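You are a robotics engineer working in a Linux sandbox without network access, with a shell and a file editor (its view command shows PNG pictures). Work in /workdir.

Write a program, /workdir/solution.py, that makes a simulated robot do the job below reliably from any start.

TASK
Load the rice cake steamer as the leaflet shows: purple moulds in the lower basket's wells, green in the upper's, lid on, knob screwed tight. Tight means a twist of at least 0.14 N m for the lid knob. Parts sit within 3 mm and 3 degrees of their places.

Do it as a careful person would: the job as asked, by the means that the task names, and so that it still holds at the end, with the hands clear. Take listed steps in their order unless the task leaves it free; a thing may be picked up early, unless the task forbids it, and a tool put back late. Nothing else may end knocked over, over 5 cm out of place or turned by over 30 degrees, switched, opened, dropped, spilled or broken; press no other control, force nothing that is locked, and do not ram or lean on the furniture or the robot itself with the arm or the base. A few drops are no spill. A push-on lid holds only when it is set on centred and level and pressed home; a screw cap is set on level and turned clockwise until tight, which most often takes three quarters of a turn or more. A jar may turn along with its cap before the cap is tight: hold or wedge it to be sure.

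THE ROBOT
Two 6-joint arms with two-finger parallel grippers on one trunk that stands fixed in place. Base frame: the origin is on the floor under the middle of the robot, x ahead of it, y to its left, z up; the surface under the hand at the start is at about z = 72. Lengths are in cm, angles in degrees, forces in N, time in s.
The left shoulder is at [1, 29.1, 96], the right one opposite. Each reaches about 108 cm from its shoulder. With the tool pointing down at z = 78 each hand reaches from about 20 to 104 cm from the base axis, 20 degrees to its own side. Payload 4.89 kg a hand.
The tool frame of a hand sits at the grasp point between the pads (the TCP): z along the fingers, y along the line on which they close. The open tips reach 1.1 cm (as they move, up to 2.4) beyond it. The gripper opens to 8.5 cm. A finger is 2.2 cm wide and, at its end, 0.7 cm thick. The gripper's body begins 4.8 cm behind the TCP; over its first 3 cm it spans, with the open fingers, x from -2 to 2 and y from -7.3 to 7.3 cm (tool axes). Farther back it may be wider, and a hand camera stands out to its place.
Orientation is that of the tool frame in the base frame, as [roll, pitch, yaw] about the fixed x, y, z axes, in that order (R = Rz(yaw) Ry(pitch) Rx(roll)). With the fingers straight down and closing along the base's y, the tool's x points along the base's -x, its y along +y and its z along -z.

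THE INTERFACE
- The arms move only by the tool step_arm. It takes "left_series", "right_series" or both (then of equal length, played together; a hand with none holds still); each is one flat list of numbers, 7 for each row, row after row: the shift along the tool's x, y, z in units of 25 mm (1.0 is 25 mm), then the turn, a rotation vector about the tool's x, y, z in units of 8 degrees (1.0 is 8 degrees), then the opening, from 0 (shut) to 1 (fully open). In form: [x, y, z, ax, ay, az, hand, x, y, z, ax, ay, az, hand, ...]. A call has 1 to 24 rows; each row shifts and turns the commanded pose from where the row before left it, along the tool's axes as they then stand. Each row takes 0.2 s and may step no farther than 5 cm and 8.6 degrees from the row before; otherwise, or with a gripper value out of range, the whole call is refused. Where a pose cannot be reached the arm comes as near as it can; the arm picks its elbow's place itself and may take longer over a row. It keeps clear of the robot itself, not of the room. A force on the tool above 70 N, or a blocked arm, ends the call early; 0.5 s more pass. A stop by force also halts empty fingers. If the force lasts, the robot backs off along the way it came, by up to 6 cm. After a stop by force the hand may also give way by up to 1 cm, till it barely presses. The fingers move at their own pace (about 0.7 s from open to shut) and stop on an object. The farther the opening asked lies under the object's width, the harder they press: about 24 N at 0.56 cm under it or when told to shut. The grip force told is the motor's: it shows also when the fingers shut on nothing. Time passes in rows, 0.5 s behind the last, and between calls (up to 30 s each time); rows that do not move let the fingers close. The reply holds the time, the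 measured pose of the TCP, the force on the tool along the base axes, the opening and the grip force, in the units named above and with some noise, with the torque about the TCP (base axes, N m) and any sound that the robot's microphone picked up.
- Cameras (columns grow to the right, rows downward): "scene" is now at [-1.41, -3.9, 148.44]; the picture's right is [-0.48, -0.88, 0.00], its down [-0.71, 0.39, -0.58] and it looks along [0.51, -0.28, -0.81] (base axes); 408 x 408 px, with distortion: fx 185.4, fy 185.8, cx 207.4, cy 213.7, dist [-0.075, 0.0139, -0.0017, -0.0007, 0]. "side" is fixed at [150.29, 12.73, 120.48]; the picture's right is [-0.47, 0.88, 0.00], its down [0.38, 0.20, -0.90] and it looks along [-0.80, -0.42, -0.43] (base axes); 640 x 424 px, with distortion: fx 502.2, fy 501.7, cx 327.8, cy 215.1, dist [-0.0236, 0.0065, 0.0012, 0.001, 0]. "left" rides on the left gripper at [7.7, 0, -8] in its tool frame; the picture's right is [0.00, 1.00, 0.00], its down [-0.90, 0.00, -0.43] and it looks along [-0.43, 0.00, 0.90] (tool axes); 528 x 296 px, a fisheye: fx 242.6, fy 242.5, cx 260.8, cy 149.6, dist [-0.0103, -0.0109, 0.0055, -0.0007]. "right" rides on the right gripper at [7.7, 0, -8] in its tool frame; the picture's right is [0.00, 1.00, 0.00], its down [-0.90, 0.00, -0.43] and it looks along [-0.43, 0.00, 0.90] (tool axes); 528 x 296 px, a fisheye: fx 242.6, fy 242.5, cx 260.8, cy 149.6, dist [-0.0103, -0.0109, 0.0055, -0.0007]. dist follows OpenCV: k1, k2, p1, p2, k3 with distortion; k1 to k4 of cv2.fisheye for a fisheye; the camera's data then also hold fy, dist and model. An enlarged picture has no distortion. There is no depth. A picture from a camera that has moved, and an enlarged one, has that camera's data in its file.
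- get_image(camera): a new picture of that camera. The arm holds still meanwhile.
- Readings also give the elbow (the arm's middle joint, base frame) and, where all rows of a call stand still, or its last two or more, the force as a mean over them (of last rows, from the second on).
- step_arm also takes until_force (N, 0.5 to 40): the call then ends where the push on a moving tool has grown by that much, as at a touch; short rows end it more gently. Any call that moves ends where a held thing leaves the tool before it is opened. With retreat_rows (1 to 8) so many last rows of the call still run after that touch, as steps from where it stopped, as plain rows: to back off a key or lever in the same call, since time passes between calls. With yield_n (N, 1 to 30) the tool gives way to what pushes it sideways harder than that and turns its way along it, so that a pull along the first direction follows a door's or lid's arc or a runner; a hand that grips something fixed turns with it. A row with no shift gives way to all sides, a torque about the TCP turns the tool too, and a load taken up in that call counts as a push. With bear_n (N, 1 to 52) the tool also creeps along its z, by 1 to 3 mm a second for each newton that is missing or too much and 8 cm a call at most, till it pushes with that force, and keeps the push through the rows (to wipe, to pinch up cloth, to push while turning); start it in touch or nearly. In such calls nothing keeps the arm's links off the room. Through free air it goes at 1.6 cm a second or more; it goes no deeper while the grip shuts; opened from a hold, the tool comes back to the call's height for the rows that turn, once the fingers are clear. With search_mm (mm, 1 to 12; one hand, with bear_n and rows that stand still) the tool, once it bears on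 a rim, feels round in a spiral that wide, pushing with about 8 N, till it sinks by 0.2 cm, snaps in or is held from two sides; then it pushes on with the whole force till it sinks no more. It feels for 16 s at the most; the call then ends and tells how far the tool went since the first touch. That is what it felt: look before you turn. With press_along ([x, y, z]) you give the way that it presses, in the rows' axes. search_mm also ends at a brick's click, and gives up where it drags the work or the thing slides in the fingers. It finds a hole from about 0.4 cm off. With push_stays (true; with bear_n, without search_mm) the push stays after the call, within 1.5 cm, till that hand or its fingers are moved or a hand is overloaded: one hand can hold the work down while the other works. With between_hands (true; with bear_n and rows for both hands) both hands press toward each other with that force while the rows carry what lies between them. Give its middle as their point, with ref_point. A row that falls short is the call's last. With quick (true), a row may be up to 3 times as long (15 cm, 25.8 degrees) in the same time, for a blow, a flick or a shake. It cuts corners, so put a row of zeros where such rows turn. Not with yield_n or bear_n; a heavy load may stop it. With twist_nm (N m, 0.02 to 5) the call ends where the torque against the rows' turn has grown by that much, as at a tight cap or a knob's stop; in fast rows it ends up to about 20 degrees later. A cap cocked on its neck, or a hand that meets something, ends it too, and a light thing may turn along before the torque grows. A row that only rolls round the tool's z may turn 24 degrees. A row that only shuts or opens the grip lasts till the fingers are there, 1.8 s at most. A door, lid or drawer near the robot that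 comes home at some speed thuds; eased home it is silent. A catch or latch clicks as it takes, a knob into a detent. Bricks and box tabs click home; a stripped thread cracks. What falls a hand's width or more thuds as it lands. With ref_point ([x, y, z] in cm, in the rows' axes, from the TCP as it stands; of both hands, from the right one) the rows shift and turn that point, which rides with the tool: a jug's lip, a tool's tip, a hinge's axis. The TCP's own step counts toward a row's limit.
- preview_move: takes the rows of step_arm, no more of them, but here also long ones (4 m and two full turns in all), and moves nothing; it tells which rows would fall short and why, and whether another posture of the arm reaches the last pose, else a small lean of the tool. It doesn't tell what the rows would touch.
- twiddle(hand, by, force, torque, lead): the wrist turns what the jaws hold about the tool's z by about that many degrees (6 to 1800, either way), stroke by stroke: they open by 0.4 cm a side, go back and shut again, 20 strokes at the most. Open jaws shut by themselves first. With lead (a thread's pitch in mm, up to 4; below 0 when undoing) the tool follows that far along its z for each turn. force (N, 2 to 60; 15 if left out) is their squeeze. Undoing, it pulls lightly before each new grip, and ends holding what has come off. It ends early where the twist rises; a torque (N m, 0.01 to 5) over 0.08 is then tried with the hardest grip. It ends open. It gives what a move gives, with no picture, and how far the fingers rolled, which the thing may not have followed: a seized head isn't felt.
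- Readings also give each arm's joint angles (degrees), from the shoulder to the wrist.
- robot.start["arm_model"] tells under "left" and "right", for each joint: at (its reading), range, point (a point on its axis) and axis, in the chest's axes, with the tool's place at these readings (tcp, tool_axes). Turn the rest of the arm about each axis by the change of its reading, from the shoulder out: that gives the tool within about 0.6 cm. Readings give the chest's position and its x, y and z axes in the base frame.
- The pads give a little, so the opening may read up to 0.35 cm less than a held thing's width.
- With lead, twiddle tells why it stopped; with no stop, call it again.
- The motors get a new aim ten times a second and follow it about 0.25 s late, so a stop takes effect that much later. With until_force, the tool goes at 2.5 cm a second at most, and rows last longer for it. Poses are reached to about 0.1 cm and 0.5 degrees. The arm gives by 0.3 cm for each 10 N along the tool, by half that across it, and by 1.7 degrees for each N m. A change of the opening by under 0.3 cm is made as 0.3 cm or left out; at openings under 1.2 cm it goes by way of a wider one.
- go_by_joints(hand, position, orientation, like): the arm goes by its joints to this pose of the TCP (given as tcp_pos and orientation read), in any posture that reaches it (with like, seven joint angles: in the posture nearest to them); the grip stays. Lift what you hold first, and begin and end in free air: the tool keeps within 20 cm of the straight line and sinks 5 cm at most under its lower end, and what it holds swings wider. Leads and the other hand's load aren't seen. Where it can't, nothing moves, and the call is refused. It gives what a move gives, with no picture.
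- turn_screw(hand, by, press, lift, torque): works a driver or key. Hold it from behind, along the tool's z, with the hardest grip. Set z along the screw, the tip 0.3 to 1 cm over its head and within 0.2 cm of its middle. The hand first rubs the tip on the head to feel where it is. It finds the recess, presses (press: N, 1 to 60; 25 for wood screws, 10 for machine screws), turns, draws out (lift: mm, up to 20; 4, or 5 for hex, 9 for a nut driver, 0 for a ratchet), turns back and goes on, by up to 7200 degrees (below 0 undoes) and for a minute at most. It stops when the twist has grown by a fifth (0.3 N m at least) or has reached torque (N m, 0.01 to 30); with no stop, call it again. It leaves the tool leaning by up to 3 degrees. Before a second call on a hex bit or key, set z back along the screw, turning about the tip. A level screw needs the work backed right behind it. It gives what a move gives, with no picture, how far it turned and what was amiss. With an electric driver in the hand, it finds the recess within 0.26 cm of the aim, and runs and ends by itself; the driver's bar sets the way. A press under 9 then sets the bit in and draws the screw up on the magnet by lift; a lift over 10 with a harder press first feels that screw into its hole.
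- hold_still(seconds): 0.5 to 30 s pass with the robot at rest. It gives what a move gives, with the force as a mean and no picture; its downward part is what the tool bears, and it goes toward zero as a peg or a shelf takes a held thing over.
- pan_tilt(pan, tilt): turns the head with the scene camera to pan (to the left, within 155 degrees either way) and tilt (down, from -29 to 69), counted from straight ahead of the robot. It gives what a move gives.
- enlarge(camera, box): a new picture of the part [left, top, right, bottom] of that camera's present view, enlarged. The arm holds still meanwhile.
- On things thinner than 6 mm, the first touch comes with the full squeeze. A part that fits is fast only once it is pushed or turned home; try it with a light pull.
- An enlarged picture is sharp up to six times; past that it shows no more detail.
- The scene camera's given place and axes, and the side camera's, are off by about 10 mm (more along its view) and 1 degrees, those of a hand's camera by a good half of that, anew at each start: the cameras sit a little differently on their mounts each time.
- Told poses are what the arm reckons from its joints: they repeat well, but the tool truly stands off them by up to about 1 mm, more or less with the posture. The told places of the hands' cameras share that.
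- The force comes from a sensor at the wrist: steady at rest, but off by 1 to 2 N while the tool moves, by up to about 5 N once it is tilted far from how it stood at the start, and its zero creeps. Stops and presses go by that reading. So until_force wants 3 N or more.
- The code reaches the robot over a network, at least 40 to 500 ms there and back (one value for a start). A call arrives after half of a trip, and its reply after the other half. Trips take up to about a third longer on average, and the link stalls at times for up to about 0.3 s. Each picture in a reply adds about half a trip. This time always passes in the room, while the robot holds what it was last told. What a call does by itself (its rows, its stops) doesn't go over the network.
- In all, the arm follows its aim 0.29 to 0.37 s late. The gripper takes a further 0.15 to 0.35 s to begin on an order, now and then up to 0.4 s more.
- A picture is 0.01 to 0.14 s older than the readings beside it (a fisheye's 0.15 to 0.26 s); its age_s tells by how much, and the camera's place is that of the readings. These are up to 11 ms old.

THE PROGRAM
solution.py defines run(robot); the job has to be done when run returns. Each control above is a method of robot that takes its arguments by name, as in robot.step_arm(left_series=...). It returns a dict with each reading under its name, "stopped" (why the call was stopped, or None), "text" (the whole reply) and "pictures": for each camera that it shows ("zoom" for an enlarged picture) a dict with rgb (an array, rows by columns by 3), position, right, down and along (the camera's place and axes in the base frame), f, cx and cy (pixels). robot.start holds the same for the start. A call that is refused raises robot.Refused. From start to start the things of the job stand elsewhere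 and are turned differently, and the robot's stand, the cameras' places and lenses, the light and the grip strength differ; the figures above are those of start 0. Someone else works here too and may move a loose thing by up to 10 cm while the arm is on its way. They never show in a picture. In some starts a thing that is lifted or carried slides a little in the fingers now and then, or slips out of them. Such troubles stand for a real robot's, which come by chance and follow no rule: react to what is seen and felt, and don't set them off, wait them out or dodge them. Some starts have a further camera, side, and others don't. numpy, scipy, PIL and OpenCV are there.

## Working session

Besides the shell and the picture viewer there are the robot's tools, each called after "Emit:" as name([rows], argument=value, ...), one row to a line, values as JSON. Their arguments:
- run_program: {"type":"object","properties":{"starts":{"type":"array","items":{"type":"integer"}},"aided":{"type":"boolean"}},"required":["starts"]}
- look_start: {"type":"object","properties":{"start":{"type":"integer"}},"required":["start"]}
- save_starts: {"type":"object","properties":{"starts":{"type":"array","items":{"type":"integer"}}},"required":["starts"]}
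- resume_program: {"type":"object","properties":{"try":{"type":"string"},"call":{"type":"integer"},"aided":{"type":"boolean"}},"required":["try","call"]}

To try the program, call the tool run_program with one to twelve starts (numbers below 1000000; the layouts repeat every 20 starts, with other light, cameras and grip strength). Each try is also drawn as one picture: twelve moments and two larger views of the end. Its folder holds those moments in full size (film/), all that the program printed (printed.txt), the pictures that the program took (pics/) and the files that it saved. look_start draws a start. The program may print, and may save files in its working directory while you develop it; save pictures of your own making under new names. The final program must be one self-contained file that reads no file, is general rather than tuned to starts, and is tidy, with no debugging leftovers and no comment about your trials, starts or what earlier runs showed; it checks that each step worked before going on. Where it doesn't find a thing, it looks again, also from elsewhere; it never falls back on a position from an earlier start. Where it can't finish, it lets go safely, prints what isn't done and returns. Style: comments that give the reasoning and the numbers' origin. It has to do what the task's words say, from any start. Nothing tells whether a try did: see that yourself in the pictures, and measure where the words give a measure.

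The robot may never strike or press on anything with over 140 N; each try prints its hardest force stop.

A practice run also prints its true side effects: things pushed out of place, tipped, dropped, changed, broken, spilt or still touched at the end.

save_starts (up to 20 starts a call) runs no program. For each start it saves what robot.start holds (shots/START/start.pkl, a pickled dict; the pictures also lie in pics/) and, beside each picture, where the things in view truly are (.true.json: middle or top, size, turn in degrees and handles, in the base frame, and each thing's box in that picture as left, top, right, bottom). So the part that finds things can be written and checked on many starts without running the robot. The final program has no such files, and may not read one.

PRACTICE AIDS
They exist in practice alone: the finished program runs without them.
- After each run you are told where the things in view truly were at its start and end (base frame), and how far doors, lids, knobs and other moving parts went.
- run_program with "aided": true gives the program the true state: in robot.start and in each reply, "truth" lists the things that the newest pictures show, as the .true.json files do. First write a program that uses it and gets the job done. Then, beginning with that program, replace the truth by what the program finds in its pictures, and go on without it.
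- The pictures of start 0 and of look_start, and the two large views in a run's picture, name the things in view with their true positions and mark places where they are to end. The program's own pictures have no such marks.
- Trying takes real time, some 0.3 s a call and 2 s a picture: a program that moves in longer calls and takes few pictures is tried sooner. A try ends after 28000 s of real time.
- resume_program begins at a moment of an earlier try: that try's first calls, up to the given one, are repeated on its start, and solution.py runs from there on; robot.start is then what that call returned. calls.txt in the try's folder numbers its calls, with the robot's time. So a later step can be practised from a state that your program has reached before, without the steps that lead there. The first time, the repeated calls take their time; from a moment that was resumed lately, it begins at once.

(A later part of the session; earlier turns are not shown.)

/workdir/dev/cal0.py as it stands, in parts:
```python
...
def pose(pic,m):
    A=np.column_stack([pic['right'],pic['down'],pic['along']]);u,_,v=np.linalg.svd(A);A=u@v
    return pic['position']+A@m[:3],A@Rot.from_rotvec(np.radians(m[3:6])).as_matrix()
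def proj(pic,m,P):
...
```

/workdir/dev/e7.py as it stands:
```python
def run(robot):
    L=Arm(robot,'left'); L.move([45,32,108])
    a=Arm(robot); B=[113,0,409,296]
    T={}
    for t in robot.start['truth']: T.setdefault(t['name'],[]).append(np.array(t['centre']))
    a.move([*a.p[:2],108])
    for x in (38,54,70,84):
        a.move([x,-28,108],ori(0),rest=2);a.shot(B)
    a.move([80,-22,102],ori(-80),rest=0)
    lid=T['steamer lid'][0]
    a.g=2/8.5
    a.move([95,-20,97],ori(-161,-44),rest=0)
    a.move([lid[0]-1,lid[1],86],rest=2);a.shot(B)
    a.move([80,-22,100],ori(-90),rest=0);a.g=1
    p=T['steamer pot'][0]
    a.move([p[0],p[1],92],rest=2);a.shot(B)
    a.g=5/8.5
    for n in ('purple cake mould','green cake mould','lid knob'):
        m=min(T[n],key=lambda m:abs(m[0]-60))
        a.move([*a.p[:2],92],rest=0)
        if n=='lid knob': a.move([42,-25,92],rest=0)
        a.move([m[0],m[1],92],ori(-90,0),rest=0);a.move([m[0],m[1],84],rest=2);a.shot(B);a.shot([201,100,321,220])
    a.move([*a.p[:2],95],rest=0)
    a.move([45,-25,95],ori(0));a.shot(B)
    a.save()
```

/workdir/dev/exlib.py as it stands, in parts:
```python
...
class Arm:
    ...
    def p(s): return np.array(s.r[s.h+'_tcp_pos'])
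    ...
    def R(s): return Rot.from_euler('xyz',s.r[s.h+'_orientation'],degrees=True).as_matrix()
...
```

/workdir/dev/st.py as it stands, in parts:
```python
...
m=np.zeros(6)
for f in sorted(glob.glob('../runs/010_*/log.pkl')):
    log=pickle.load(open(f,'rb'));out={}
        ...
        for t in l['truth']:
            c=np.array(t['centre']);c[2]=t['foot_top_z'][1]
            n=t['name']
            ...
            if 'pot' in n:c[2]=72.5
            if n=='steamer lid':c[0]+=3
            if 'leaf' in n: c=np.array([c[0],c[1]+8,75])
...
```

View /workdir/m.png

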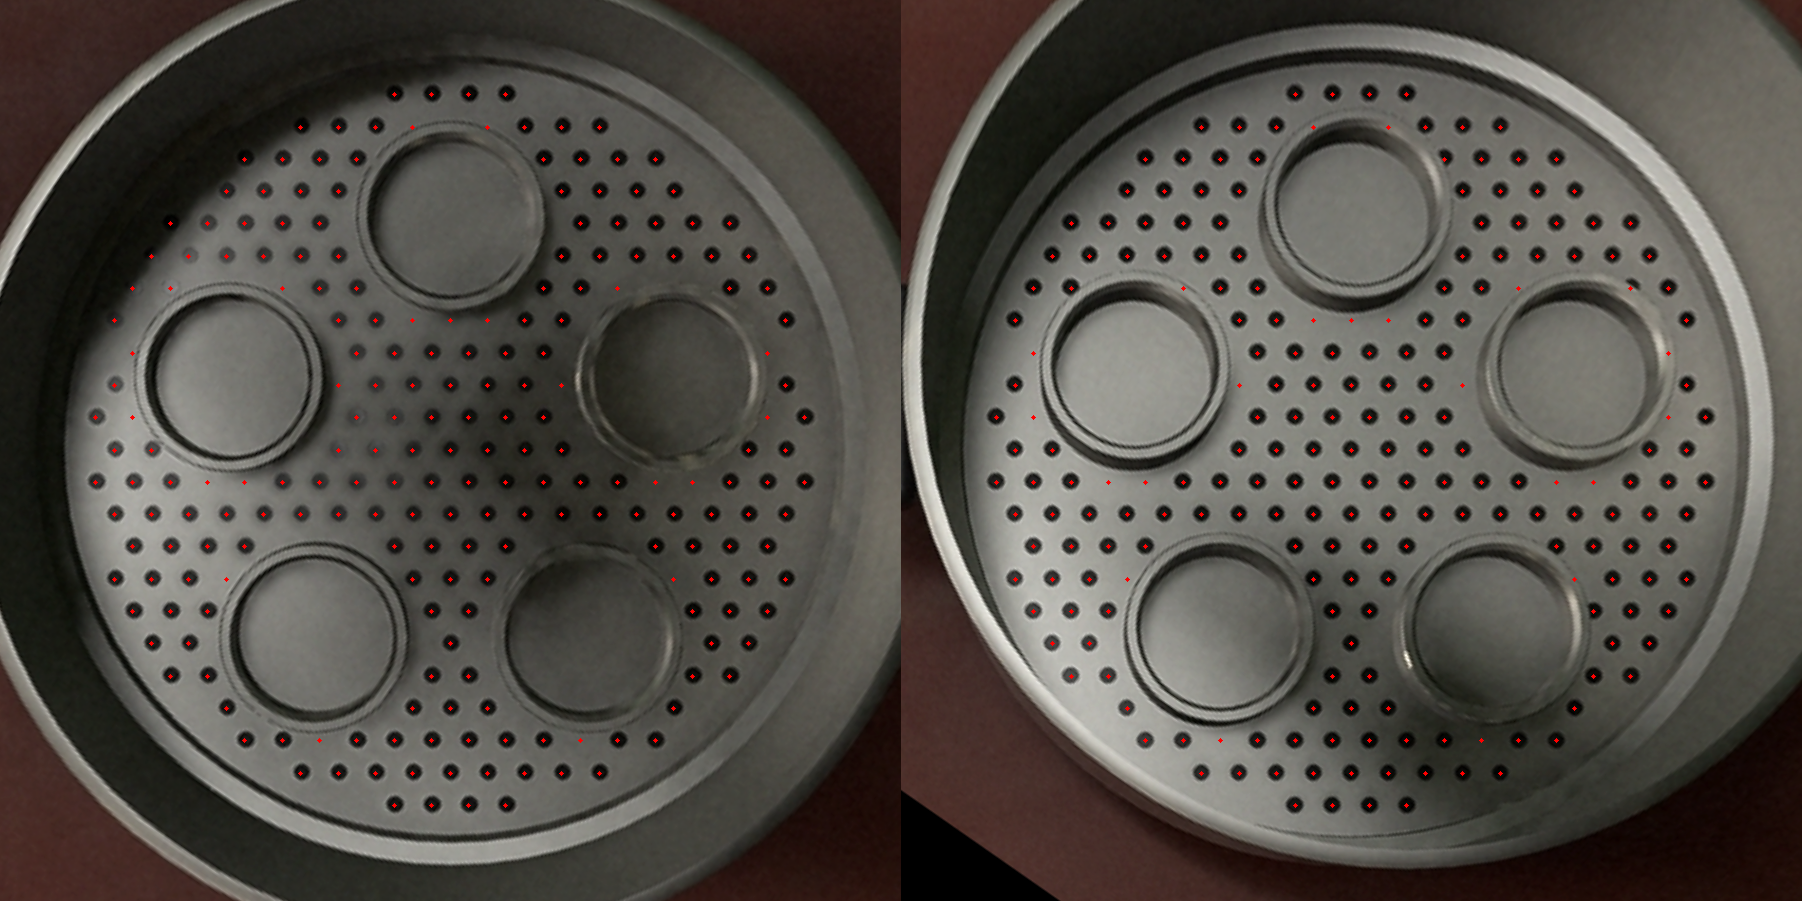

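```bash
mkdir -p /workdir/src; cd /workdir/src; cat > a_base.py <<'E'
"""Load the rice cake steamer with the right arm, guided by its hand camera.

The leaflet's steps are: a basket on the pot, five purple moulds into its wells, the second
basket on the first, five green moulds, the lid, the knob. All handles end in line, and the odd
well of each basket points to the leaflet.

Every part is looked at just before it is gripped, measured again in the hand just before it is
set down, lowered till it is felt to sit, and looked at once more after it has been let go.
Lengths are in cm, angles in degrees, forces in N.
"""
from collections import namedtuple
from itertools import product

import cv2
import numpy as np
from scipy.ndimage import gaussian_filter1d
from scipy.optimize import least_squares
from scipy.spatial import cKDTree
from scipy.spatial.transform import Rotation


class Trouble(Exception):
    """A step cannot be finished."""


# ---------------------------------------------------------------------------------------------
# Geometry

UP = np.array([0.0, 0.0, 1.0])


def turn(vector):
    """The rotation matrix of a rotation vector in degrees."""
    return Rotation.from_rotvec(np.radians(vector)).as_matrix()


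def turn_vector(matrix):
    return np.degrees(Rotation.from_matrix(matrix).as_rotvec())


def heading(angle):
    """Level unit vectors at these angles from x."""
    a = np.radians(angle)
    return np.stack([np.cos(a), np.sin(a), np.zeros_like(a)], axis=-1)


def bearing(vector):
    return np.degrees(np.arctan2(vector[1], vector[0]))


def wrap(angle):
    return (angle + 180.0) % 360.0 - 180.0


def span(vectors):
    """Level length: the height is left out."""
    return np.hypot(vectors[..., 0], vectors[..., 1])


def box_corners(xs, ys, zs):
    return np.array(list(product(xs, ys, zs)), float)


class Pose:
    """A place p with axes R. A part's origin is the middle of its foot, with z up its axis."""

    def __init__(self, p=(0, 0, 0), R=None):
        self.p = np.array(p, float)
        self.R = np.eye(3) if R is None else R

    def __mul__(self, other):
        return Pose(self(other.p), self.R @ other.R)

    def __call__(self, points):
        return self.p + np.asarray(points, float) @ self.R.T

    def inverse(self):
        return Pose(-self.p @ self.R, self.R.T)

    def nudged(self, change):
        """Shifted by change[:3] and turned about its origin by change[3:], in base axes."""
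        return Pose(self.p + change[:3], turn(change[3:]) @ self.R)

    def raised(self, height):
        return Pose(self.p + height * UP, self.R)

    @property
    def yaw(self):
        return bearing(self.R[:, 0])

    @property
    def tilt(self):
        return np.degrees(np.arccos(np.clip(self.R[2, 2], -1, 1)))


def upright(p, yaw=0.0):
    return Pose(p, turn(yaw * UP))


def hand_axes(yaw, lean=0.0, roll=0.0):
    """Tool axes, fingers down. At yaw 0 they close along y and the camera is on the robot's side.

    A positive lean swings the fingers away from the camera's side, which lowers the camera.
    """
    return turn(yaw * UP) @ np.diag([-1.0, 1.0, -1.0]) @ turn([0, -lean, 0]) @ turn([roll, 0, 0])


# ---------------------------------------------------------------------------------------------
# The parts. Sizes were measured in calibrated hand-camera pictures and by touch; heights count
# from a part's foot.

TABLE_GUESS = 72.0          # from the robot's description; the calibration measures it
PAN_RADIUS = 8.5            # pot and baskets alike
PAN_WALL = 0.4
NESTING = 0.7               # the foot of a basket or the lid sinks this far into the rim below
HANDLE_END, HANDLE_WIDTH = 10.3, 3.9
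HANDLE_DROP, HANDLE_THICKNESS = 1.55, 0.8       # the handle's top lies this far under the rim
FLOOR = 0.4                 # a basket's floor
WELL_DEPTH = 0.6
WELLS = 4.6 * heading(90 + 72 * np.arange(5)) + FLOOR * UP
ROW_PITCH = 0.646           # between rows of steam holes, which run from handle to handle
DOME_TOP = 2.7              # the lid without its stud
LEAFLET_WIDTH, LEAFLET_DEPTH, LEAFLET_HEIGHT, LEAFLET_LEAN = 42.0, 19.3, 26.5, 27.0
HEIGHT = {'pot': 5.4, 'basket': 4.8, 'lid': 3.9, 'knob': 2.7, 'purple': 2.8, 'green': 2.8}
RADIUS = {'pot': 8.5, 'basket': 8.5, 'lid': 8.55, 'knob': 1.65, 'purple': 1.9, 'green': 1.9}
COUNT = {'pot': 1, 'basket': 2, 'lid': 1, 'knob': 1, 'purple': 5, 'green': 5}
COLOURS = ('purple', 'green')
PANS = ('pot', 'basket')


def steam_holes():
    """A hexagonal grid on the basket's floor, out to 7.2 cm, that keeps 2.3 cm from the wells."""
    holes = np.array([[(i + j % 2 / 2) * ROW_PITCH * 2 / 3 ** 0.5, j * ROW_PITCH, FLOOR]
                      for i, j in product(range(-12, 13), repeat=2)])
    return holes[(span(holes) < 7.2) & (span(holes[:, None] - WELLS).min(axis=1) > 2.28)]


HOLES = steam_holes()

# A circle on a part that shows as an edge, where `cue` rises (sign 1) or falls (-1) outward.
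# It shows only where the line of sight passes inside or outside the listed (radius, height)s.
Edge = namedtuple('Edge', 'radius height cue sign inside outside', defaults=((), ()))


def mould_edges(colour):
    rim, lip, batter, foot = (1.9, 2.8), (1.72, 2.8), (1.6, 2.2), (1.35, 0.0)
    return [Edge(*rim, colour, -1, outside=[foot]), Edge(*foot, colour, -1, outside=[rim]),
            Edge(*lip, colour, 1, inside=[batter]), Edge(*batter, colour, 1, inside=[lip])]


def knob_edges():
    crown, skirt, foot = (1.59, 2.45), (1.59, 1.5), (1.05, 0.0)
    return [Edge(*crown, 'black', -1, outside=[skirt]), Edge(*foot, 'black', -1, outside=[skirt]),
            Edge(*skirt, 'black', -1, outside=[crown, foot])]


EDGES = {'pot': [Edge(8.49, 5.33, 'steel', -1)], 'basket': [Edge(8.49, 4.73, 'steel', -1)],
         'lid': [Edge(8.55, 0.75, 'steel', -1)], 'knob': knob_edges(),
         'purple': mould_edges('purple'), 'green': mould_edges('green')}


class Part:
    def __init__(self, kind, pose):
        self.kind, self.pose = kind, pose

    def __str__(self):
        return self.kind + ' mould' * (self.kind in COLOURS)

    def hull(self):
        """Points on a cylinder round the part, in its own frame."""
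        ring = RADIUS[self.kind] * heading(np.arange(0, 360, 15))
        top = 1.0 if self.kind == 'lid' else HEIGHT[self.kind]
        return np.vstack([ring, ring + top * UP])
E
cat > b_vision.py <<'E'


# ---------------------------------------------------------------------------------------------
# Pictures

def hand_blocks(opening):
    """Boxes round the pads and links of both fingers, in the tool frame, 2 mm too large."""
    y = opening / 2
    blocks = [box_corners((-1.3, 1.3), (y - 0.15, y + 1.0), (0.4, 2.5)),
              box_corners((-1.3, 1.3), (y - 0.15, y + 1.7), (-1.6, 0.6)),
              np.vstack([box_corners((-1.6, 1.6), (y - 0.15, y + 2.4), (-1.2,)),
                         box_corners((-2.1, 2.1), (0.0, 7.5), (-4.8,))])]
    return blocks + [block * (1, -1, 1) for block in blocks]


class View:
    """An enlarged (pinhole) picture of the hand camera, with the cues that the fits work on."""

    def __init__(self, picture, tool, opening, mount):
        axes = np.column_stack([picture['right'], picture['down'], picture['along']])
        self.told = Pose(picture['position'], Rotation.from_matrix(axes).as_matrix())
        self.tool = tool
        self.focal, self.centre = picture['f'], np.array([picture['cx'], picture['cy']])
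        self.remount(mount)
        # The 6 grey levels added keep the grain of deep shadows out of the ratios.
        r, g, b = cv2.split(cv2.GaussianBlur(picture['rgb'].astype(np.float32), (0, 0), 0.7) + 6)
        red, light = np.log(2 * r / (g + b)), np.log((r + g + b) / 3)
        # Ratios hold in light and shade. The table has red = 0.5; steel, paper and black parts
        # have 0; the colour cast of a camera moves these by up to 0.1.
        purple = (np.log(b / g) > 0.13) & (np.log(r / g) > 0.05) & (b > 0.8 * r)
        green = (np.log(g / b) > 0.2) & (np.log(g / r) > 0.03)
        grey = (red < 0.26) & ~purple & ~green
        self.cues = {'light': light, 'red': red, 'purple': np.log(b / g), 'green': np.log(g / r),
                     'steel': ((g + b) / 2 - 0.55 * r) / 60, 'black': -red - 0.5 * light,
                     'is purple': np.float32(purple), 'is green': np.float32(green),
                     'is grey': np.float32(grey)}
        self.hidden = np.zeros(r.shape, np.uint8)
        for block in hand_blocks(opening):
            self.hide(tool(block))

    def remount(self, mount):
        """Apply the mount's error: a small pose in the tool frame that acts on the camera."""
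        self.camera = self.tool * mount * self.tool.inverse() * self.told

    def hide(self, points):
        """Leave out of all fits what lies behind the hull of these points."""
        outline = cv2.convexHull(np.int32(np.clip(self.pixels(points), -1e4, 1e4)))
        cv2.fillConvexPoly(self.hidden, outline, 1)

    def pixels(self, points):
        q = (points - self.camera.p) @ self.camera.R
        return self.focal * q[..., :2] / np.maximum(q[..., 2:], 0.1) + self.centre

    def trace_back(self, pixels, pose, height):
        """Where these pixels' rays meet the plane at a height in a pose's frame, in that frame."""
        eye = pose.inverse() * self.camera
        rays = np.insert((pixels - self.centre) / self.focal, 2, 1.0, axis=-1) @ eye.R.T
        return eye.p + rays * (height - eye.p[2]) / rays[..., 2:]

    def sample(self, cue, points):
        """A cue at a 2-D array of points; NaN where they are hidden or out of the picture."""
        uv = self.pixels(points).astype(np.float32)
        values = cv2.remap(self.cues[cue], uv, None, cv2.INTER_LINEAR,
                           borderMode=cv2.BORDER_REPLICATE)
        values[cv2.remap(self.hidden, uv, None, cv2.INTER_NEAREST, borderValue=1) > 0] = np.nan
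        return values


def square_grid(half, step, height=0.0):
    """Points on a level square about the origin; rows run along y and columns along x."""
    ticks = np.arange(-half, half + step / 2, step)
    x, y = np.meshgrid(ticks, ticks)
    return np.stack([x, y, np.full_like(x, height)], axis=-1)


def mean_under(image, kernel):
    """The mean of an image with NaNs under a kernel at each place, and the share that counted."""
    kernel = np.float32(kernel) / kernel.sum()
    total, share = (cv2.filter2D(np.float32(a), -1, kernel, borderType=cv2.BORDER_CONSTANT)
                    for a in (np.nan_to_num(image), np.isfinite(image)))
    return total / np.maximum(share, 1e-3), share


def peaks(score, least, width):
    """Row and column indices of the local maxima above `least`."""
    score = np.float32(score)
    return np.nonzero((score > least) & (score == cv2.dilate(score, np.ones((width, width)))))


# Which of (x, y, z, turn about x, y, z) a fit may change, and how freely (cm, degrees).
ON_LEVEL = np.array([5.0, 5.0, 0, 0, 0, 0])
ANY_HEIGHT = np.array([5.0, 5.0, 5.0, 0, 0, 0])
LOOSE = np.array([5.0, 5.0, 5.0, 20.0, 20.0, 0])


def adjust(pose, misfit, freedom, noise):
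    """The pose near this one at which misfit(pose) is least; outliers count for little."""
    free = np.diag(freedom)[freedom > 0]
    x = least_squares(lambda x: np.r_[misfit(pose.nudged(x @ free)) / noise, x],
                      np.zeros(len(free)), loss='cauchy', diff_step=1e-5, max_nfev=25).x
    return pose.nudged(x @ free)


def find_edge(view, edge, pose, reach):
    """Pixels of the sharpest step within `reach` of an edge, and how many places were tried."""
    outward = heading(np.arange(0, 360, 5.0))
    points = edge.radius * outward + edge.height * UP
    sight = pose.inverse()(view.camera.p) - points
    shown = np.ones(len(points), bool)
    for side, circles in ((-1, edge.inside), (1, edge.outside)):
        for radius, height in circles:
            passing = span(points + sight * (height - edge.height) / sight[:, 2:])
            shown &= side * (passing - radius) > -0.01
    steps = np.linspace(-reach, reach, 41)
    profiles = view.sample(edge.cue, pose(points[:, None] + outward[:, None] * steps[:, None]))
    shown &= np.isfinite(profiles).all(axis=1)
    profiles = edge.sign * profiles[shown]
    slope = gaussian_filter1d(profiles, 2.0, axis=1, order=1, mode='nearest')
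    k = slope[:, 1:-1].argmax(axis=1) + 1
    before, at, after = (slope[np.arange(len(k)), k + i] for i in (-1, 0, 1))
    between = np.clip((after - before) / (2 * (2 * at - before - after) + 1e-9), -1, 1)
    found = points[shown] + outward[shown] * (steps[k] + between * reach / 20)[:, None]
    return view.pixels(pose(found[at > 0.005])), shown.sum()


def fit_edges(views, kind, pose, freedom=ON_LEVEL, reach=0.7):
    """Fit a round part's edges in some views. Gives its pose and the share of edge that agrees."""
    pixel = max(np.linalg.norm(view.camera.p - pose.p) / view.focal for view in views)
    # The knob's lobes stand 0.07 cm off its mean circle.
    noise = max(0.5 * pixel, 0.06 if kind == 'knob' else 0.025)
    for window in np.geomspace(reach, max(0.17, 2.5 * pixel), 4):
        found = [(view, edge, *find_edge(view, edge, pose, window))
                 for view in views for edge in EDGES[kind]]

        def misfit(trial):
            return np.concatenate([span(view.trace_back(pixels, trial, edge.height)) - edge.radius
                                   for view, edge, pixels, _ in found])

        if len(misfit(pose)) < 15:
            return pose, 0.0
        pose = adjust(pose, misfit, freedom, max(noise, window / 6))
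    # Less than half of a circle in view counts as disagreeing.
    tried = max(sum(entry[3] for entry in found), 36)
    return pose, np.sum(np.abs(misfit(pose)) < 2 * noise) / tried


def dark_dots(view, pose):
    """Pixels of the round dark dots of a steam hole's size (0.3 cm) about a basket's floor."""
    step = 0.05
    grid = square_grid(10.0, step, FLOOR)
    patch = view.sample('light', pose(grid))
    shown = cv2.erode(np.uint8(np.isfinite(patch)), np.ones((11, 11))) > 0
    patch = np.nan_to_num(patch)
    dots = cv2.GaussianBlur(patch, (0, 0), 0.24 / step) - cv2.GaussianBlur(patch, (0, 0), 0.1 / step)
    at = peaks(dots * shown, 0.02, 9)
    dy, dx = np.gradient(dots)
    dyy, dxy, dxx = np.gradient(dy, axis=0)[at], np.gradient(dy, axis=1)[at], np.gradient(dx, axis=1)[at]
    det = dxx * dyy - dxy ** 2
    round_ones = det > 0.18 * (dxx + dyy) ** 2      # 0.25 for a circle, 0 along a line
    shift = np.column_stack([dxy * dy[at] - dyy * dx[at], dxy * dx[at] - dxx * dy[at], 0 * det])
    points = grid[at][round_ones] + step * shift[round_ones] / det[round_ones, None]
    return view.pixels(pose(points))


def lock_grid(dots):
    """The yaw, scale and shift that bring most steam holes onto these dots of the floor's plane.

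    The dots' Fourier peaks give the scale, and the yaw up to the grid's 60 degrees. The five
    gaps at the wells break that symmetry, so a vote among the six yaws settles it.
    """
    yaws, scales = np.arange(0, 60, 1.0), np.arange(0.92, 1.08, 0.01)
    phases = heading(yaws[:, None] + (30, 90, 150)) @ dots.T * 2 * np.pi / ROW_PITCH
    strength = np.array([np.abs(np.exp(1j * phases / s).sum(axis=-1)).sum(axis=-1) for s in scales])
    i, j = np.unravel_index(strength.argmax(), strength.shape)
    choices = []
    for yaw in yaws[j] + 60 * np.arange(6):
        shifts = (dots[:, None] - scales[i] * HOLES @ turn(yaw * UP).T).reshape(-1, 3)[:, :2]
        shifts = shifts[span(shifts) < 3.0]
        if len(shifts):
            votes = cKDTree(shifts).query_ball_point(shifts, 0.2, return_length=True)
            choices.append((votes.max(), yaw, shifts[votes.argmax()]))
    _, yaw, shift = max(choices, key=lambda choice: choice[0], default=(0, 0.0, np.zeros(2)))
    return yaw, scales[i], np.r_[shift, 0]


def fit_holes(view, pose, freedom=ON_LEVEL):
    """Fit a basket by its steam holes, from a pose within 3 cm and of any yaw.

    Gives the pose, the holes that were found (basket frame) and their pixels. Chance alone
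    matches some 10 of them; a plain view shows over 100.
    """
    freedom = np.r_[freedom[:5], 20.0]
    tree = cKDTree(HOLES)
    for _ in range(2):      # again, since the vote is surer once height and tilt are right
        pixels = dark_dots(view, pose)
        if len(pixels) < 20:
            return pose, HOLES[:0], pixels[:0]
        yaw, scale, shift = lock_grid(view.trace_back(pixels, pose, FLOOR))
        pose = pose * upright(shift, yaw)
        if freedom[2]:      # a grid that looks too large is nearer than was thought
            pose.p += (view.camera.p - pose(FLOOR * UP)) * (1 - 1 / scale)
        for gate in (0.3, 0.2, 0.1):
            gap, index = tree.query(view.trace_back(pixels, pose, FLOOR))
            holes, seen = HOLES[index[gap < gate]], pixels[gap < gate]
            if len(holes) < 10:
                return pose, holes, seen
            pose = adjust(pose, lambda trial: (view.trace_back(seen, trial, FLOOR) - holes).ravel(),
                          freedom, gate / 3)
    return pose, holes, seen


def fit_mount(sightings, basket):
    """Find the camera mount's error from one basket's holes, seen with the hand turned many ways.

    sightings holds (view, holes, pixels). Gives the mount, the basket's pose and the misfit of
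    the worst view (cm).
    """
    # The mount is off by about 0.6 cm and 0.6 degrees; the table's height is known to 0.5 cm.
    spread = np.array([0.6, 0.6, 0.6, 0.6, 0.6, 0.6, 5.0, 5.0, 0.5, 10.0])
    camera = Pose(CAMERA_PLACE)

    def unpack(x):
        x = x * spread
        mount = camera * Pose().nudged(x[:6]) * camera.inverse()
        return mount, upright(np.r_[basket.p[:2], TABLE_GUESS] + x[6:9], basket.yaw + x[9])

    def misfits(x):
        mount, pose = unpack(x)
        for view, _, _ in sightings:
            view.remount(mount)
        return [view.trace_back(pixels, pose, FLOOR) - holes for view, holes, pixels in sightings]

    # The holes of one view share the arm's own error (0.05 cm), so they count as about ten.
    x = least_squares(lambda x: np.concatenate([m.ravel() / 0.05 * (10 / len(m)) ** 0.5
                                                for m in misfits(x)] + [x]), np.zeros(10)).x
    return *unpack(x), max(np.median(span(m)) for m in misfits(x))


def handle_yaw(views, pot):
    """The yaw of the line through a pot's handles (within 180 degrees), or None.

    A point belongs to a handle if no view shows the table behind it, at the height of the
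    handle's top or of its underside. That carves out the handle's true width from any side.
    """
    angles = np.arange(0, 360, 0.25)
    top = HEIGHT['pot'] - HANDLE_DROP
    rings = np.array([[pot.p + radius * heading(angles) + height * UP for radius in (9.7, 9.85, 10.0)]
                      for height in (top - 0.1, top - HANDLE_THICKNESS + 0.1)])
    grey = np.array([view.sample('is grey', ring).mean(axis=0) for view in views for ring in rings])
    solid = np.fmin.reduce(grey, axis=0)
    half = np.degrees(np.arcsin(HANDLE_WIDTH / 2 / 9.85))
    off = np.abs(wrap(2 * (angles[:720, None] - angles))) / 2
    pattern = np.where(off < half, 1.0, np.where(off < 2 * half, -1.0, 0.0))
    score = pattern @ np.nan_to_num(solid - 0.5) / np.abs(pattern).sum(axis=1) * 2
    best = angles[score.argmax()]
    if score.max() < 0.6:
        return None
    near = score > score.max() - 0.03       # the middle of the peak, which is flat on top
    return best + np.mean(wrap(2 * (angles[:720][near] - best))) / 2


def ground_grid(view, height, step):
    """A level grid at a height, over what a view shows well: out to 50 degrees from plumb."""
    drop = view.camera.p[2] - height
    return square_grid(round(1.2 * drop), step) + np.r_[view.camera.p[:2], height]


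def round_spots(view, cue, height, radius, moat, step):
    """Middles of the discs of a cue at a height, around which the cue is absent over `moat`."""
    grid = ground_grid(view, height, step)
    image = view.sample(cue, grid)
    distance = span(square_grid(np.ceil(moat[1] / step) * step, step))
    inner, inner_shown = mean_under(image, (distance < radius) & (distance > 0.6 * radius - 1))
    outer, outer_shown = mean_under(image, (distance > moat[0]) & (distance < moat[1]))
    score = (inner - outer) * (inner_shown > 0.7) * (outer_shown > 0.6) * (inner > 0.8)
    spots = []
    at = peaks(score, 0.45, 5)
    for spot in grid[at][np.argsort(-score[at])]:
        if all(span(spot - other) > 1.5 * radius for other in spots):
            spots.append(spot)
    return spots


def detect(view, table):
    """All the upright parts that a view shows on the table, each with a weight for merging."""
    found = []

    def keep(kind, pose, support):
        slant = span(pose.p - view.camera.p) / (view.camera.p[2] - table)
        found.append((Part(kind, Pose(np.r_[pose.p[:2], table], pose.R)), support / (1 + slant ** 2)))

    # Steel discs. How near its rim looks tells the flat lid from a pan; holes tell a basket.
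    for height in (5.0, 0.75):
        for spot in round_spots(view, 'is grey', table + height, 8.3, (8.8, 9.6), 0.3):
            pose, support = fit_edges([view], 'pot', Pose(spot - 5.33 * UP), ANY_HEIGHT, 1.2)
            rim = pose.p[2] + 5.33 - table
            if support < 0.6 or abs(rim - height) > 2.0:
                continue
            if height < 1:
                keep('lid', pose, support)
                continue
            basket, holes, _ = fit_holes(view, pose.raised(0.6), ANY_HEIGHT)
            if len(holes) >= 30:
                keep('basket', basket, support + len(holes) / 100)
            else:
                keep('pot', pose, support)
    for kind, cue in (('purple', 'is purple'), ('green', 'is green'), ('knob', 'is grey')):
        radius, height = RADIUS[kind], HEIGHT[kind] - 0.3
        for spot in round_spots(view, cue, table + height, radius - 0.3, (radius + 0.5, radius + 1.2), 0.2):
            pose, support = fit_edges([view], kind, Pose(spot - height * UP))
            if support > 0.6:
                keep(kind, pose, support)
    return found


def find_leaflet(views, table, pot):
    """The middle of the leaflet's foot edge, with x along it and y toward the pot; or None.

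    On the table's plane, that edge is where the table gives way to paper in every view, over
    just the leaflet's width. It faces the pot.
    """
    step = 0.4
    along, across = np.moveaxis(square_grid(24.0, step)[..., :2], -1, 0)
    front = (np.abs(along) < LEAFLET_WIDTH / 2) & (across > 0.3) & (across < 2.0)
    sheet = (np.abs(along) < LEAFLET_WIDTH / 2) & (across < -0.3) & (across > -3.0)
    ends = (np.abs(along) > LEAFLET_WIDTH / 2 + 0.5) & (np.abs(across + 0.7) < 1.0)
    grid = square_grid(56.0, step)
    paper = np.fmin.reduce([view.sample('is grey', grid + pot.p) for view in views], axis=0)
    paper[span(grid) < PAN_RADIUS + 1] = np.nan
    middle = (len(grid) - 1) / 2
    best, best_score = None, 0.6
    for yaw in np.arange(0, 360, 2.0):
        spin = cv2.getRotationMatrix2D((middle, middle), yaw, 1.0)
        image = cv2.warpAffine(paper, spin, paper.shape, flags=cv2.INTER_NEAREST, borderValue=np.nan)
        (inner, shown), (before, _), (beside, _) = (mean_under(image, k) for k in (sheet, front, ends))
        score = (inner * shown - before - 0.3 * beside) * (grid[..., 1] < 0) * (span(grid) < 30)
        if score.max() > best_score:
            best_score = score.max()
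            best = upright(pot.p, yaw) * Pose(grid.reshape(-1, 3)[score.argmax()])
    return best
E
cat > c_tmp.py <<'E'
CAMERA_PLACE=np.array([7.7,0,-8.0])
E
cd ../dev; cat > off.py <<'E'
import sys,glob,pickle,time
src=''.join(open(f).read() for f in sorted(glob.glob('/workdir/src/[a-y]_*.py')))
open('/workdir/dev/_all.py','w').write(src)
from _all import *
np.set_printoptions(precision=2,suppress=True,linewidth=170)
KIND={'steamer pot':'pot','steamer basket':'basket','steamer lid':'lid','lid knob':'knob','purple cake mould':'purple','green cake mould':'green','steamer leaflet':'leaflet'}
def views(f,mount=Pose()):
    log=pickle.load(open(f,'rb'))
    return [View(l['pic'],Pose(l['p'],l['R']),l['w'],mount) for l in log],log
def truth(log):
    T={}
    for l in log:
        for t in l['truth'] or []:
            if t['name'] in KIND: T[(KIND[t['name']],tuple(t['centre']))]=(KIND[t['name']],np.r_[t['centre'][:2],t['foot_top_z'][0]],t['yaw'])
    return list(T.values())
def near(T,kind,p):
    c=[t for t in T if t[0]==kind]
    return min(c,key=lambda t:span(t[1]-p)) if c else None
E
cat > t1.py <<'E'
from off import *
for f in sorted(glob.glob('../runs/010_*/log.pkl')):
    V,log=views(f);T=truth(log);print(f)
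    seen={}
    t0=time.time()
    for i in (0,1,2,3,5,12):
        for part,w in detect(V[i],72.):
            t=near(T,part.kind,part.pose.p);e=part.pose.p-t[1]
            if span(e)>1.5: print('  FALSE',i,part.kind,part.pose.p,round(w,2))
            else: seen.setdefault((t[0],tuple(t[1])),[]).append((i,round(w,2),round(span(e),1))+((round(wrap(part.pose.yaw-t[2]),1),) if part.kind=='basket' else ()))
    for t in T:
        s=seen.get((t[0],tuple(t[1])),[])
        if t[0]!='leaflet' and (len(s)<2 or t[0] not in COLOURS): print('  ',t[0],t[1][:2],' '.join(str(tuple(map(float,x))) for x in s))
    t1=time.time()
    pot=near(T,'pot',np.zeros(3));L=find_leaflet(V[:4],72.,Pose(pot[1]));t=near(T,'leaflet',np.zeros(3))
    print('   leaflet',L and (L.p,round(L.yaw,1)),t[1],t[2],'times',round(t1-t0,1),round(time.time()-t1,1))
E
python3 t1.py
```

```text
../runs/010_start1/log.pkl
   pot [ 72.  -32.7] (0.0, 0.52, 1.0) (1.0, 0.75, 0.7) (2.0, 0.95, 0.6) (3.0, 0.98, 0.6) (5.0, 0.91, 0.4)
   basket [ 95.5 -35.7] (2.0, 1.37, 0.6, -0.1) (3.0, 2.23, 0.6, 0.1)
   purple [ 62.  -12.8] (1.0, 0.51, 0.7)
   purple [ 78.5 -13. ] (2.0, 0.52, 0.7)
   purple [ 94.4 -12.8] 
   purple [ 55.5 -13.1] (2.0, 0.56, 0.8)
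   basket [ 48.4 -32.8] (0.0, 1.86, 0.5, -0.1) (1.0, 2.59, 0.5, -0.1) (12.0, 2.25, 0.4, -0.1)
   green [ 29.9 -16.9] (12.0, 0.57, 0.5)
   lid [109.2 -20. ] (2.0, 0.46, 1.3) (3.0, 0.64, 0.9)
   knob [ 37.3 -15.2] (0.0, 0.75, 0.6) (1.0, 0.86, 0.6) (12.0, 0.62, 0.4)
   leaflet (array([ 72. , -43.9,  72. ]), np.float64(0.0)) [ 72.  -53.8  72. ] -180.0 times 4.3 4.3
../runs/010_start14/log.pkl
   pot [ 69.8 -34. ] (0.0, 0.53, 0.4) (1.0, 0.76, 0.4) (2.0, 0.95, 0.5) (3.0, 0.96, 0.5) (5.0, 0.91, 0.5)
   basket [ 95.2 -35.9] (2.0, 1.47, 0.4, 0.3) (3.0, 2.22, 0.5, 0.2)
   purple [ 64.6 -19.4] (5.0, 0.69, 0.6)
   purple [ 77.5 -18.3] 
   purple [ 44.7 -20. ] 
   purple [ 55.2 -35.3] 
   purple [ 90.3 -18. ] 
   basket [ 33.3 -40.7] (0.0, 2.57, 0.5, -0.4)
   green [ 63.  -12.8] (2.0, 0.68, 0.5)
   green [ 29.4 -21.4] 
   lid [107.  -19.1] (2.0, 0.49, 0.7) (3.0, 0.66, 0.7)
   knob [ 29.1 -15.6] (0.0, 0.85, 0.5)
   leaflet (array([ 73. , -45.2,  72. ]), np.float64(0.0)) [ 72.  -53.8  72. ] -180.0 times 3.8 4.3
../runs/010_start16/log.pkl
   pot [ 70.6 -32.5] (0.0, 0.54, 0.4) (1.0, 0.76, 0.0) (2.0, 0.74, 0.4) (3.0, 0.97, 0.5) (5.0, 0.92, 0.2)
   basket [ 97.2 -35.5] (2.0, 1.38, 0.2, 1.0) (3.0, 2.13, 0.2, 0.9)
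   purple [ 93.6 -13. ] 
   purple [ 59.4 -13.2] (2.0, 0.7, 0.5)
   purple [ 80.8 -13.9] (3.0, 0.62, 0.5)
   basket [ 47.3 -32.8] (0.0, 1.91, 0.2, 0.9) (1.0, 2.6, 0.4, 0.8) (12.0, 2.28, 0.2, 0.8)
   green [ 29.2 -22.6] (0.0, 0.77, 0.4)
   green [50.2 -9.7] (1.0, 0.63, 0.4)
   lid [107.2 -19.7] (2.0, 0.47, 0.7) (3.0, 0.66, 0.4)
   knob [ 40.  -48.4] (0.0, 0.62, 0.5) (1.0, 0.7, 0.6)
   leaflet (array([ 73. , -44.5,  72. ]), np.float64(0.0)) [ 72.  -53.8  72. ] -180.0 times 4.2 4.0
../runs/010_start19/log.pkl
   pot [ 72.  -32.7] (0.0, 0.52, 0.2) (1.0, 0.73, 0.5) (2.0, 0.94, 0.7) (3.0, 0.98, 0.7) (5.0, 0.91, 0.5)
   basket [ 95.2 -35.9] (2.0, 1.48, 0.5, 0.2) (3.0, 2.21, 0.6, 0.2)
   purple [ 80.9 -19. ] 
   purple [ 91.7 -17.9] 
   purple [ 71.2 -20.2] 
   purple [ 87.5 -10. ] (3.0, 0.49, 1.0)
   purple [ 77.6 -12.4] (3.0, 0.58, 0.7)
   basket [ 48.5 -35.9] (0.0, 2.05, 0.6, 0.2) (1.0, 2.63, 0.8, 0.2) (12.0, 2.07, 0.6, 0.1)
   green [ 49.6 -15.7] (1.0, 0.57, 0.8)
   green [37.  -9.1] (0.0, 0.54, 0.9)
   green [ 39.5 -18.5] (1.0, 0.61, 0.6)
   lid [108.5 -20. ] (2.0, 0.47, 0.2) (3.0, 0.64, 0.2)
   knob [ 27.7 -30. ] (0.0, 1.0, 0.7)
   leaflet (array([ 74. , -44.7,  72. ]), np.float64(0.0)) [ 72.  -53.8  72. ] -180.0 times 3.8 4.2
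../runs/010_start6/log.pkl
   pot [ 72.  -32.7] (0.0, 0.53, 0.6) (1.0, 0.74, 0.3) (2.0, 0.95, 0.2) (3.0, 0.98, 0.2) (5.0, 0.87, 0.2)
   basket [ 95.2 -35.9] (2.0, 1.52, 0.4, -0.2) (3.0, 2.26, 0.3, -0.2)
   purple [ 74. -11.] (3.0, 0.58, 0.4)
   purple [ 88.6 -19. ] 
   purple [ 80.7 -14.4] 
   purple [ 95.2 -15.7] 
   purple [ 64.7 -17.2] 
   basket [ 48.5 -35.9] (0.0, 2.16, 0.3, -0.2) (1.0, 2.63, 0.2, -0.2) (12.0, 2.18, 0.3, -0.2)
   green [67.2 -9.9] (2.0, 0.6, 0.5)
   green [ 28.7 -12.9] (0.0, 0.62, 0.4)
   lid [108.9 -18.6] (2.0, 0.47, 0.8) (3.0, 0.63, 0.6)
   knob [ 29.8 -27.6] (0.0, 1.0, 0.2)
   leaflet (array([ 73.2, -45.1,  72. ]), np.float64(0.0)) [ 72.5 -54.2  72. ] 179.0 times 4.1 3.8
../runs/010_start8/log.pkl
   pot [ 72.  -32.7] (0.0, 0.53, 1.2) (1.0, 0.74, 1.0) (2.0, 0.94, 0.9) (3.0, 0.97, 0.9) (5.0, 0.94, 0.7)
   basket [ 98.6 -34.3] (2.0, 1.35, 1.1, 0.7) (3.0, 2.08, 1.1, 0.5)
   purple [ 81.8 -14.7] (3.0, 0.56, 1.0)
   purple [ 75.3 -11.1] 
   purple [ 93.7 -14.9] 
   purple [ 74.8 -18.6] 
   purple [ 39.3 -10.5] (1.0, 0.55, 0.7)
   basket [ 46.3 -32.7] (0.0, 2.17, 1.0, 0.0) (1.0, 2.66, 0.9, -0.2) (12.0, 2.29, 0.8, -0.1)
   green [ 26.5 -17.9] (0.0, 0.6, 0.8)
   green [ 49.4 -12.6] (1.0, 0.69, 0.7)
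   green [ 26.4 -32.4] 
   green [ 27.5 -10.4] (0.0, 0.6, 0.7)
   lid [107.2 -19.7] (2.0, 0.41, 1.4) (3.0, 0.58, 1.3)
   knob [ 29.2 -25.2] (0.0, 1.0, 0.9)
   leaflet (array([ 72.4, -45.5,  72. ]), np.float64(0.0)) [ 72.  -53.9  72. ] -180.0 times 4.2 4.2
```

```bash
cd /workdir/dev; cat > t2.py <<'E'
from off import *
ims=[]
for f in sorted(glob.glob('../runs/010_*/log.pkl'))[1:4]:
    V,log=views(f);T=truth(log)
    for i in (0,2):
        v=V[i];im=log[i]['pic']['rgb'].copy()
        ov=im.copy();ov[v.cues['is purple']>0]=(255,0,255);ov[v.cues['is green']>0]=(0,255,0);ov[v.cues['is grey']>0]//=2;ov[v.hidden>0,2]=120
        ims.append(ov)
        out=[]
        for k in COLOURS:
            for s in round_spots(v,'is '+k,74.5,1.6,(2.4,3.1),.2):
                p,sup=fit_edges([v],k,Pose(s-2.5*UP));out.append((k[0],s[:2].round(),round(float(sup),2)))
        print(f,i,out)
cv2.imwrite('../m.png',np.vstack([np.hstack(ims[:3]),np.hstack(ims[3:])])[:,:,::-1])
E
python3 t2.py
```

```text
../runs/010_start14/log.pkl 0 [('p', array([ 45., -20.]), 0.4), ('p', array([ 65., -20.]), 0.37), ('p', array([ 56., -36.]), 0.42), ('p', array([ 78., -19.]), 0.43), ('g', array([ 30., -22.]), 0.59), ('g', array([ 52., -21.]), 0.58), ('g', array([ 37., -14.]), 0.72), ('g', array([ 63., -13.]), 0.36), ('g', array([ 36., -23.]), 0.62), ('g', array([ 52., -51.]), 0.22), ('g', array([ 57., -61.]), 0.24), ('g', array([ 47., -65.]), 0.27), ('g', array([ 23., -43.]), 0.35), ('g', array([ 61., -69.]), 0.19), ('g', array([ 52., -61.]), 0.18)]
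../runs/010_start14/log.pkl 2 [('p', array([ 55., -36.]), 0.38), ('p', array([ 65., -20.]), 0.59), ('p', array([ 78., -19.]), 0.49), ('p', array([ 91., -18.]), 0.38), ('g', array([ 52., -21.]), 0.89), ('g', array([ 63., -13.]), 0.75)]
../runs/010_start16/log.pkl 0 [('p', array([ 67., -14.]), 0.34), ('p', array([ 59., -13.]), 0.49), ('p', array([ 41., -12.]), 0.57), ('g', array([ 30., -33.]), 0.74), ('g', array([ 53., -18.]), 0.59), ('g', array([ 29., -23.]), 0.78), ('g', array([ 33., -15.]), 0.79), ('g', array([ 50., -10.]), 0.53), ('g', array([ 52., -51.]), 0.17), ('g', array([ 57., -60.]), 0.14), ('g', array([ 23., -43.]), 0.2), ('g', array([ 49., -64.]), 0.15), ('g', array([ 63., -71.]), 0.1), ('g', array([ 52., -60.]), 0.13), ('g', array([ 43., -64.]), 0.0), ('g', array([ 60., -67.]), 0.18), ('g', array([ 55., -67.]), 0.14)]
../runs/010_start16/log.pkl 2 [('p', array([ 67., -14.]), 0.67), ('p', array([ 81., -14.]), 0.52), ('p', array([ 59., -14.]), 0.78), ('p', array([ 94., -13.]), 0.41), ('g', array([ 53., -19.]), 0.9)]
../runs/010_start19/log.pkl 0 [('p', array([ 73., -20.]), 0.39), ('p', array([ 78., -12.]), 0.42), ('g', array([ 30., -23.]), 0.65), ('g', array([ 40., -19.]), 0.56), ('g', array([ 51., -16.]), 0.58), ('g', array([38., -9.]), 0.66), ('g', array([ 65., -15.]), 0.41), ('g', array([ 53., -50.]), 0.15), ('g', array([ 58., -61.]), 0.18), ('g', array([ 24., -43.]), 0.22), ('g', array([ 44., -64.]), 0.0), ('g', array([ 49., -64.]), 0.21), ('g', array([ 64., -71.]), 0.1), ('g', array([ 53., -60.]), 0.17)]
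../runs/010_start19/log.pkl 2 [('p', array([ 72., -20.]), 0.58), ('p', array([ 82., -19.]), 0.49), ('p', array([ 79., -12.]), 0.52), ('p', array([ 93., -18.]), 0.43), ('g', array([ 65., -15.]), 0.68)]
```

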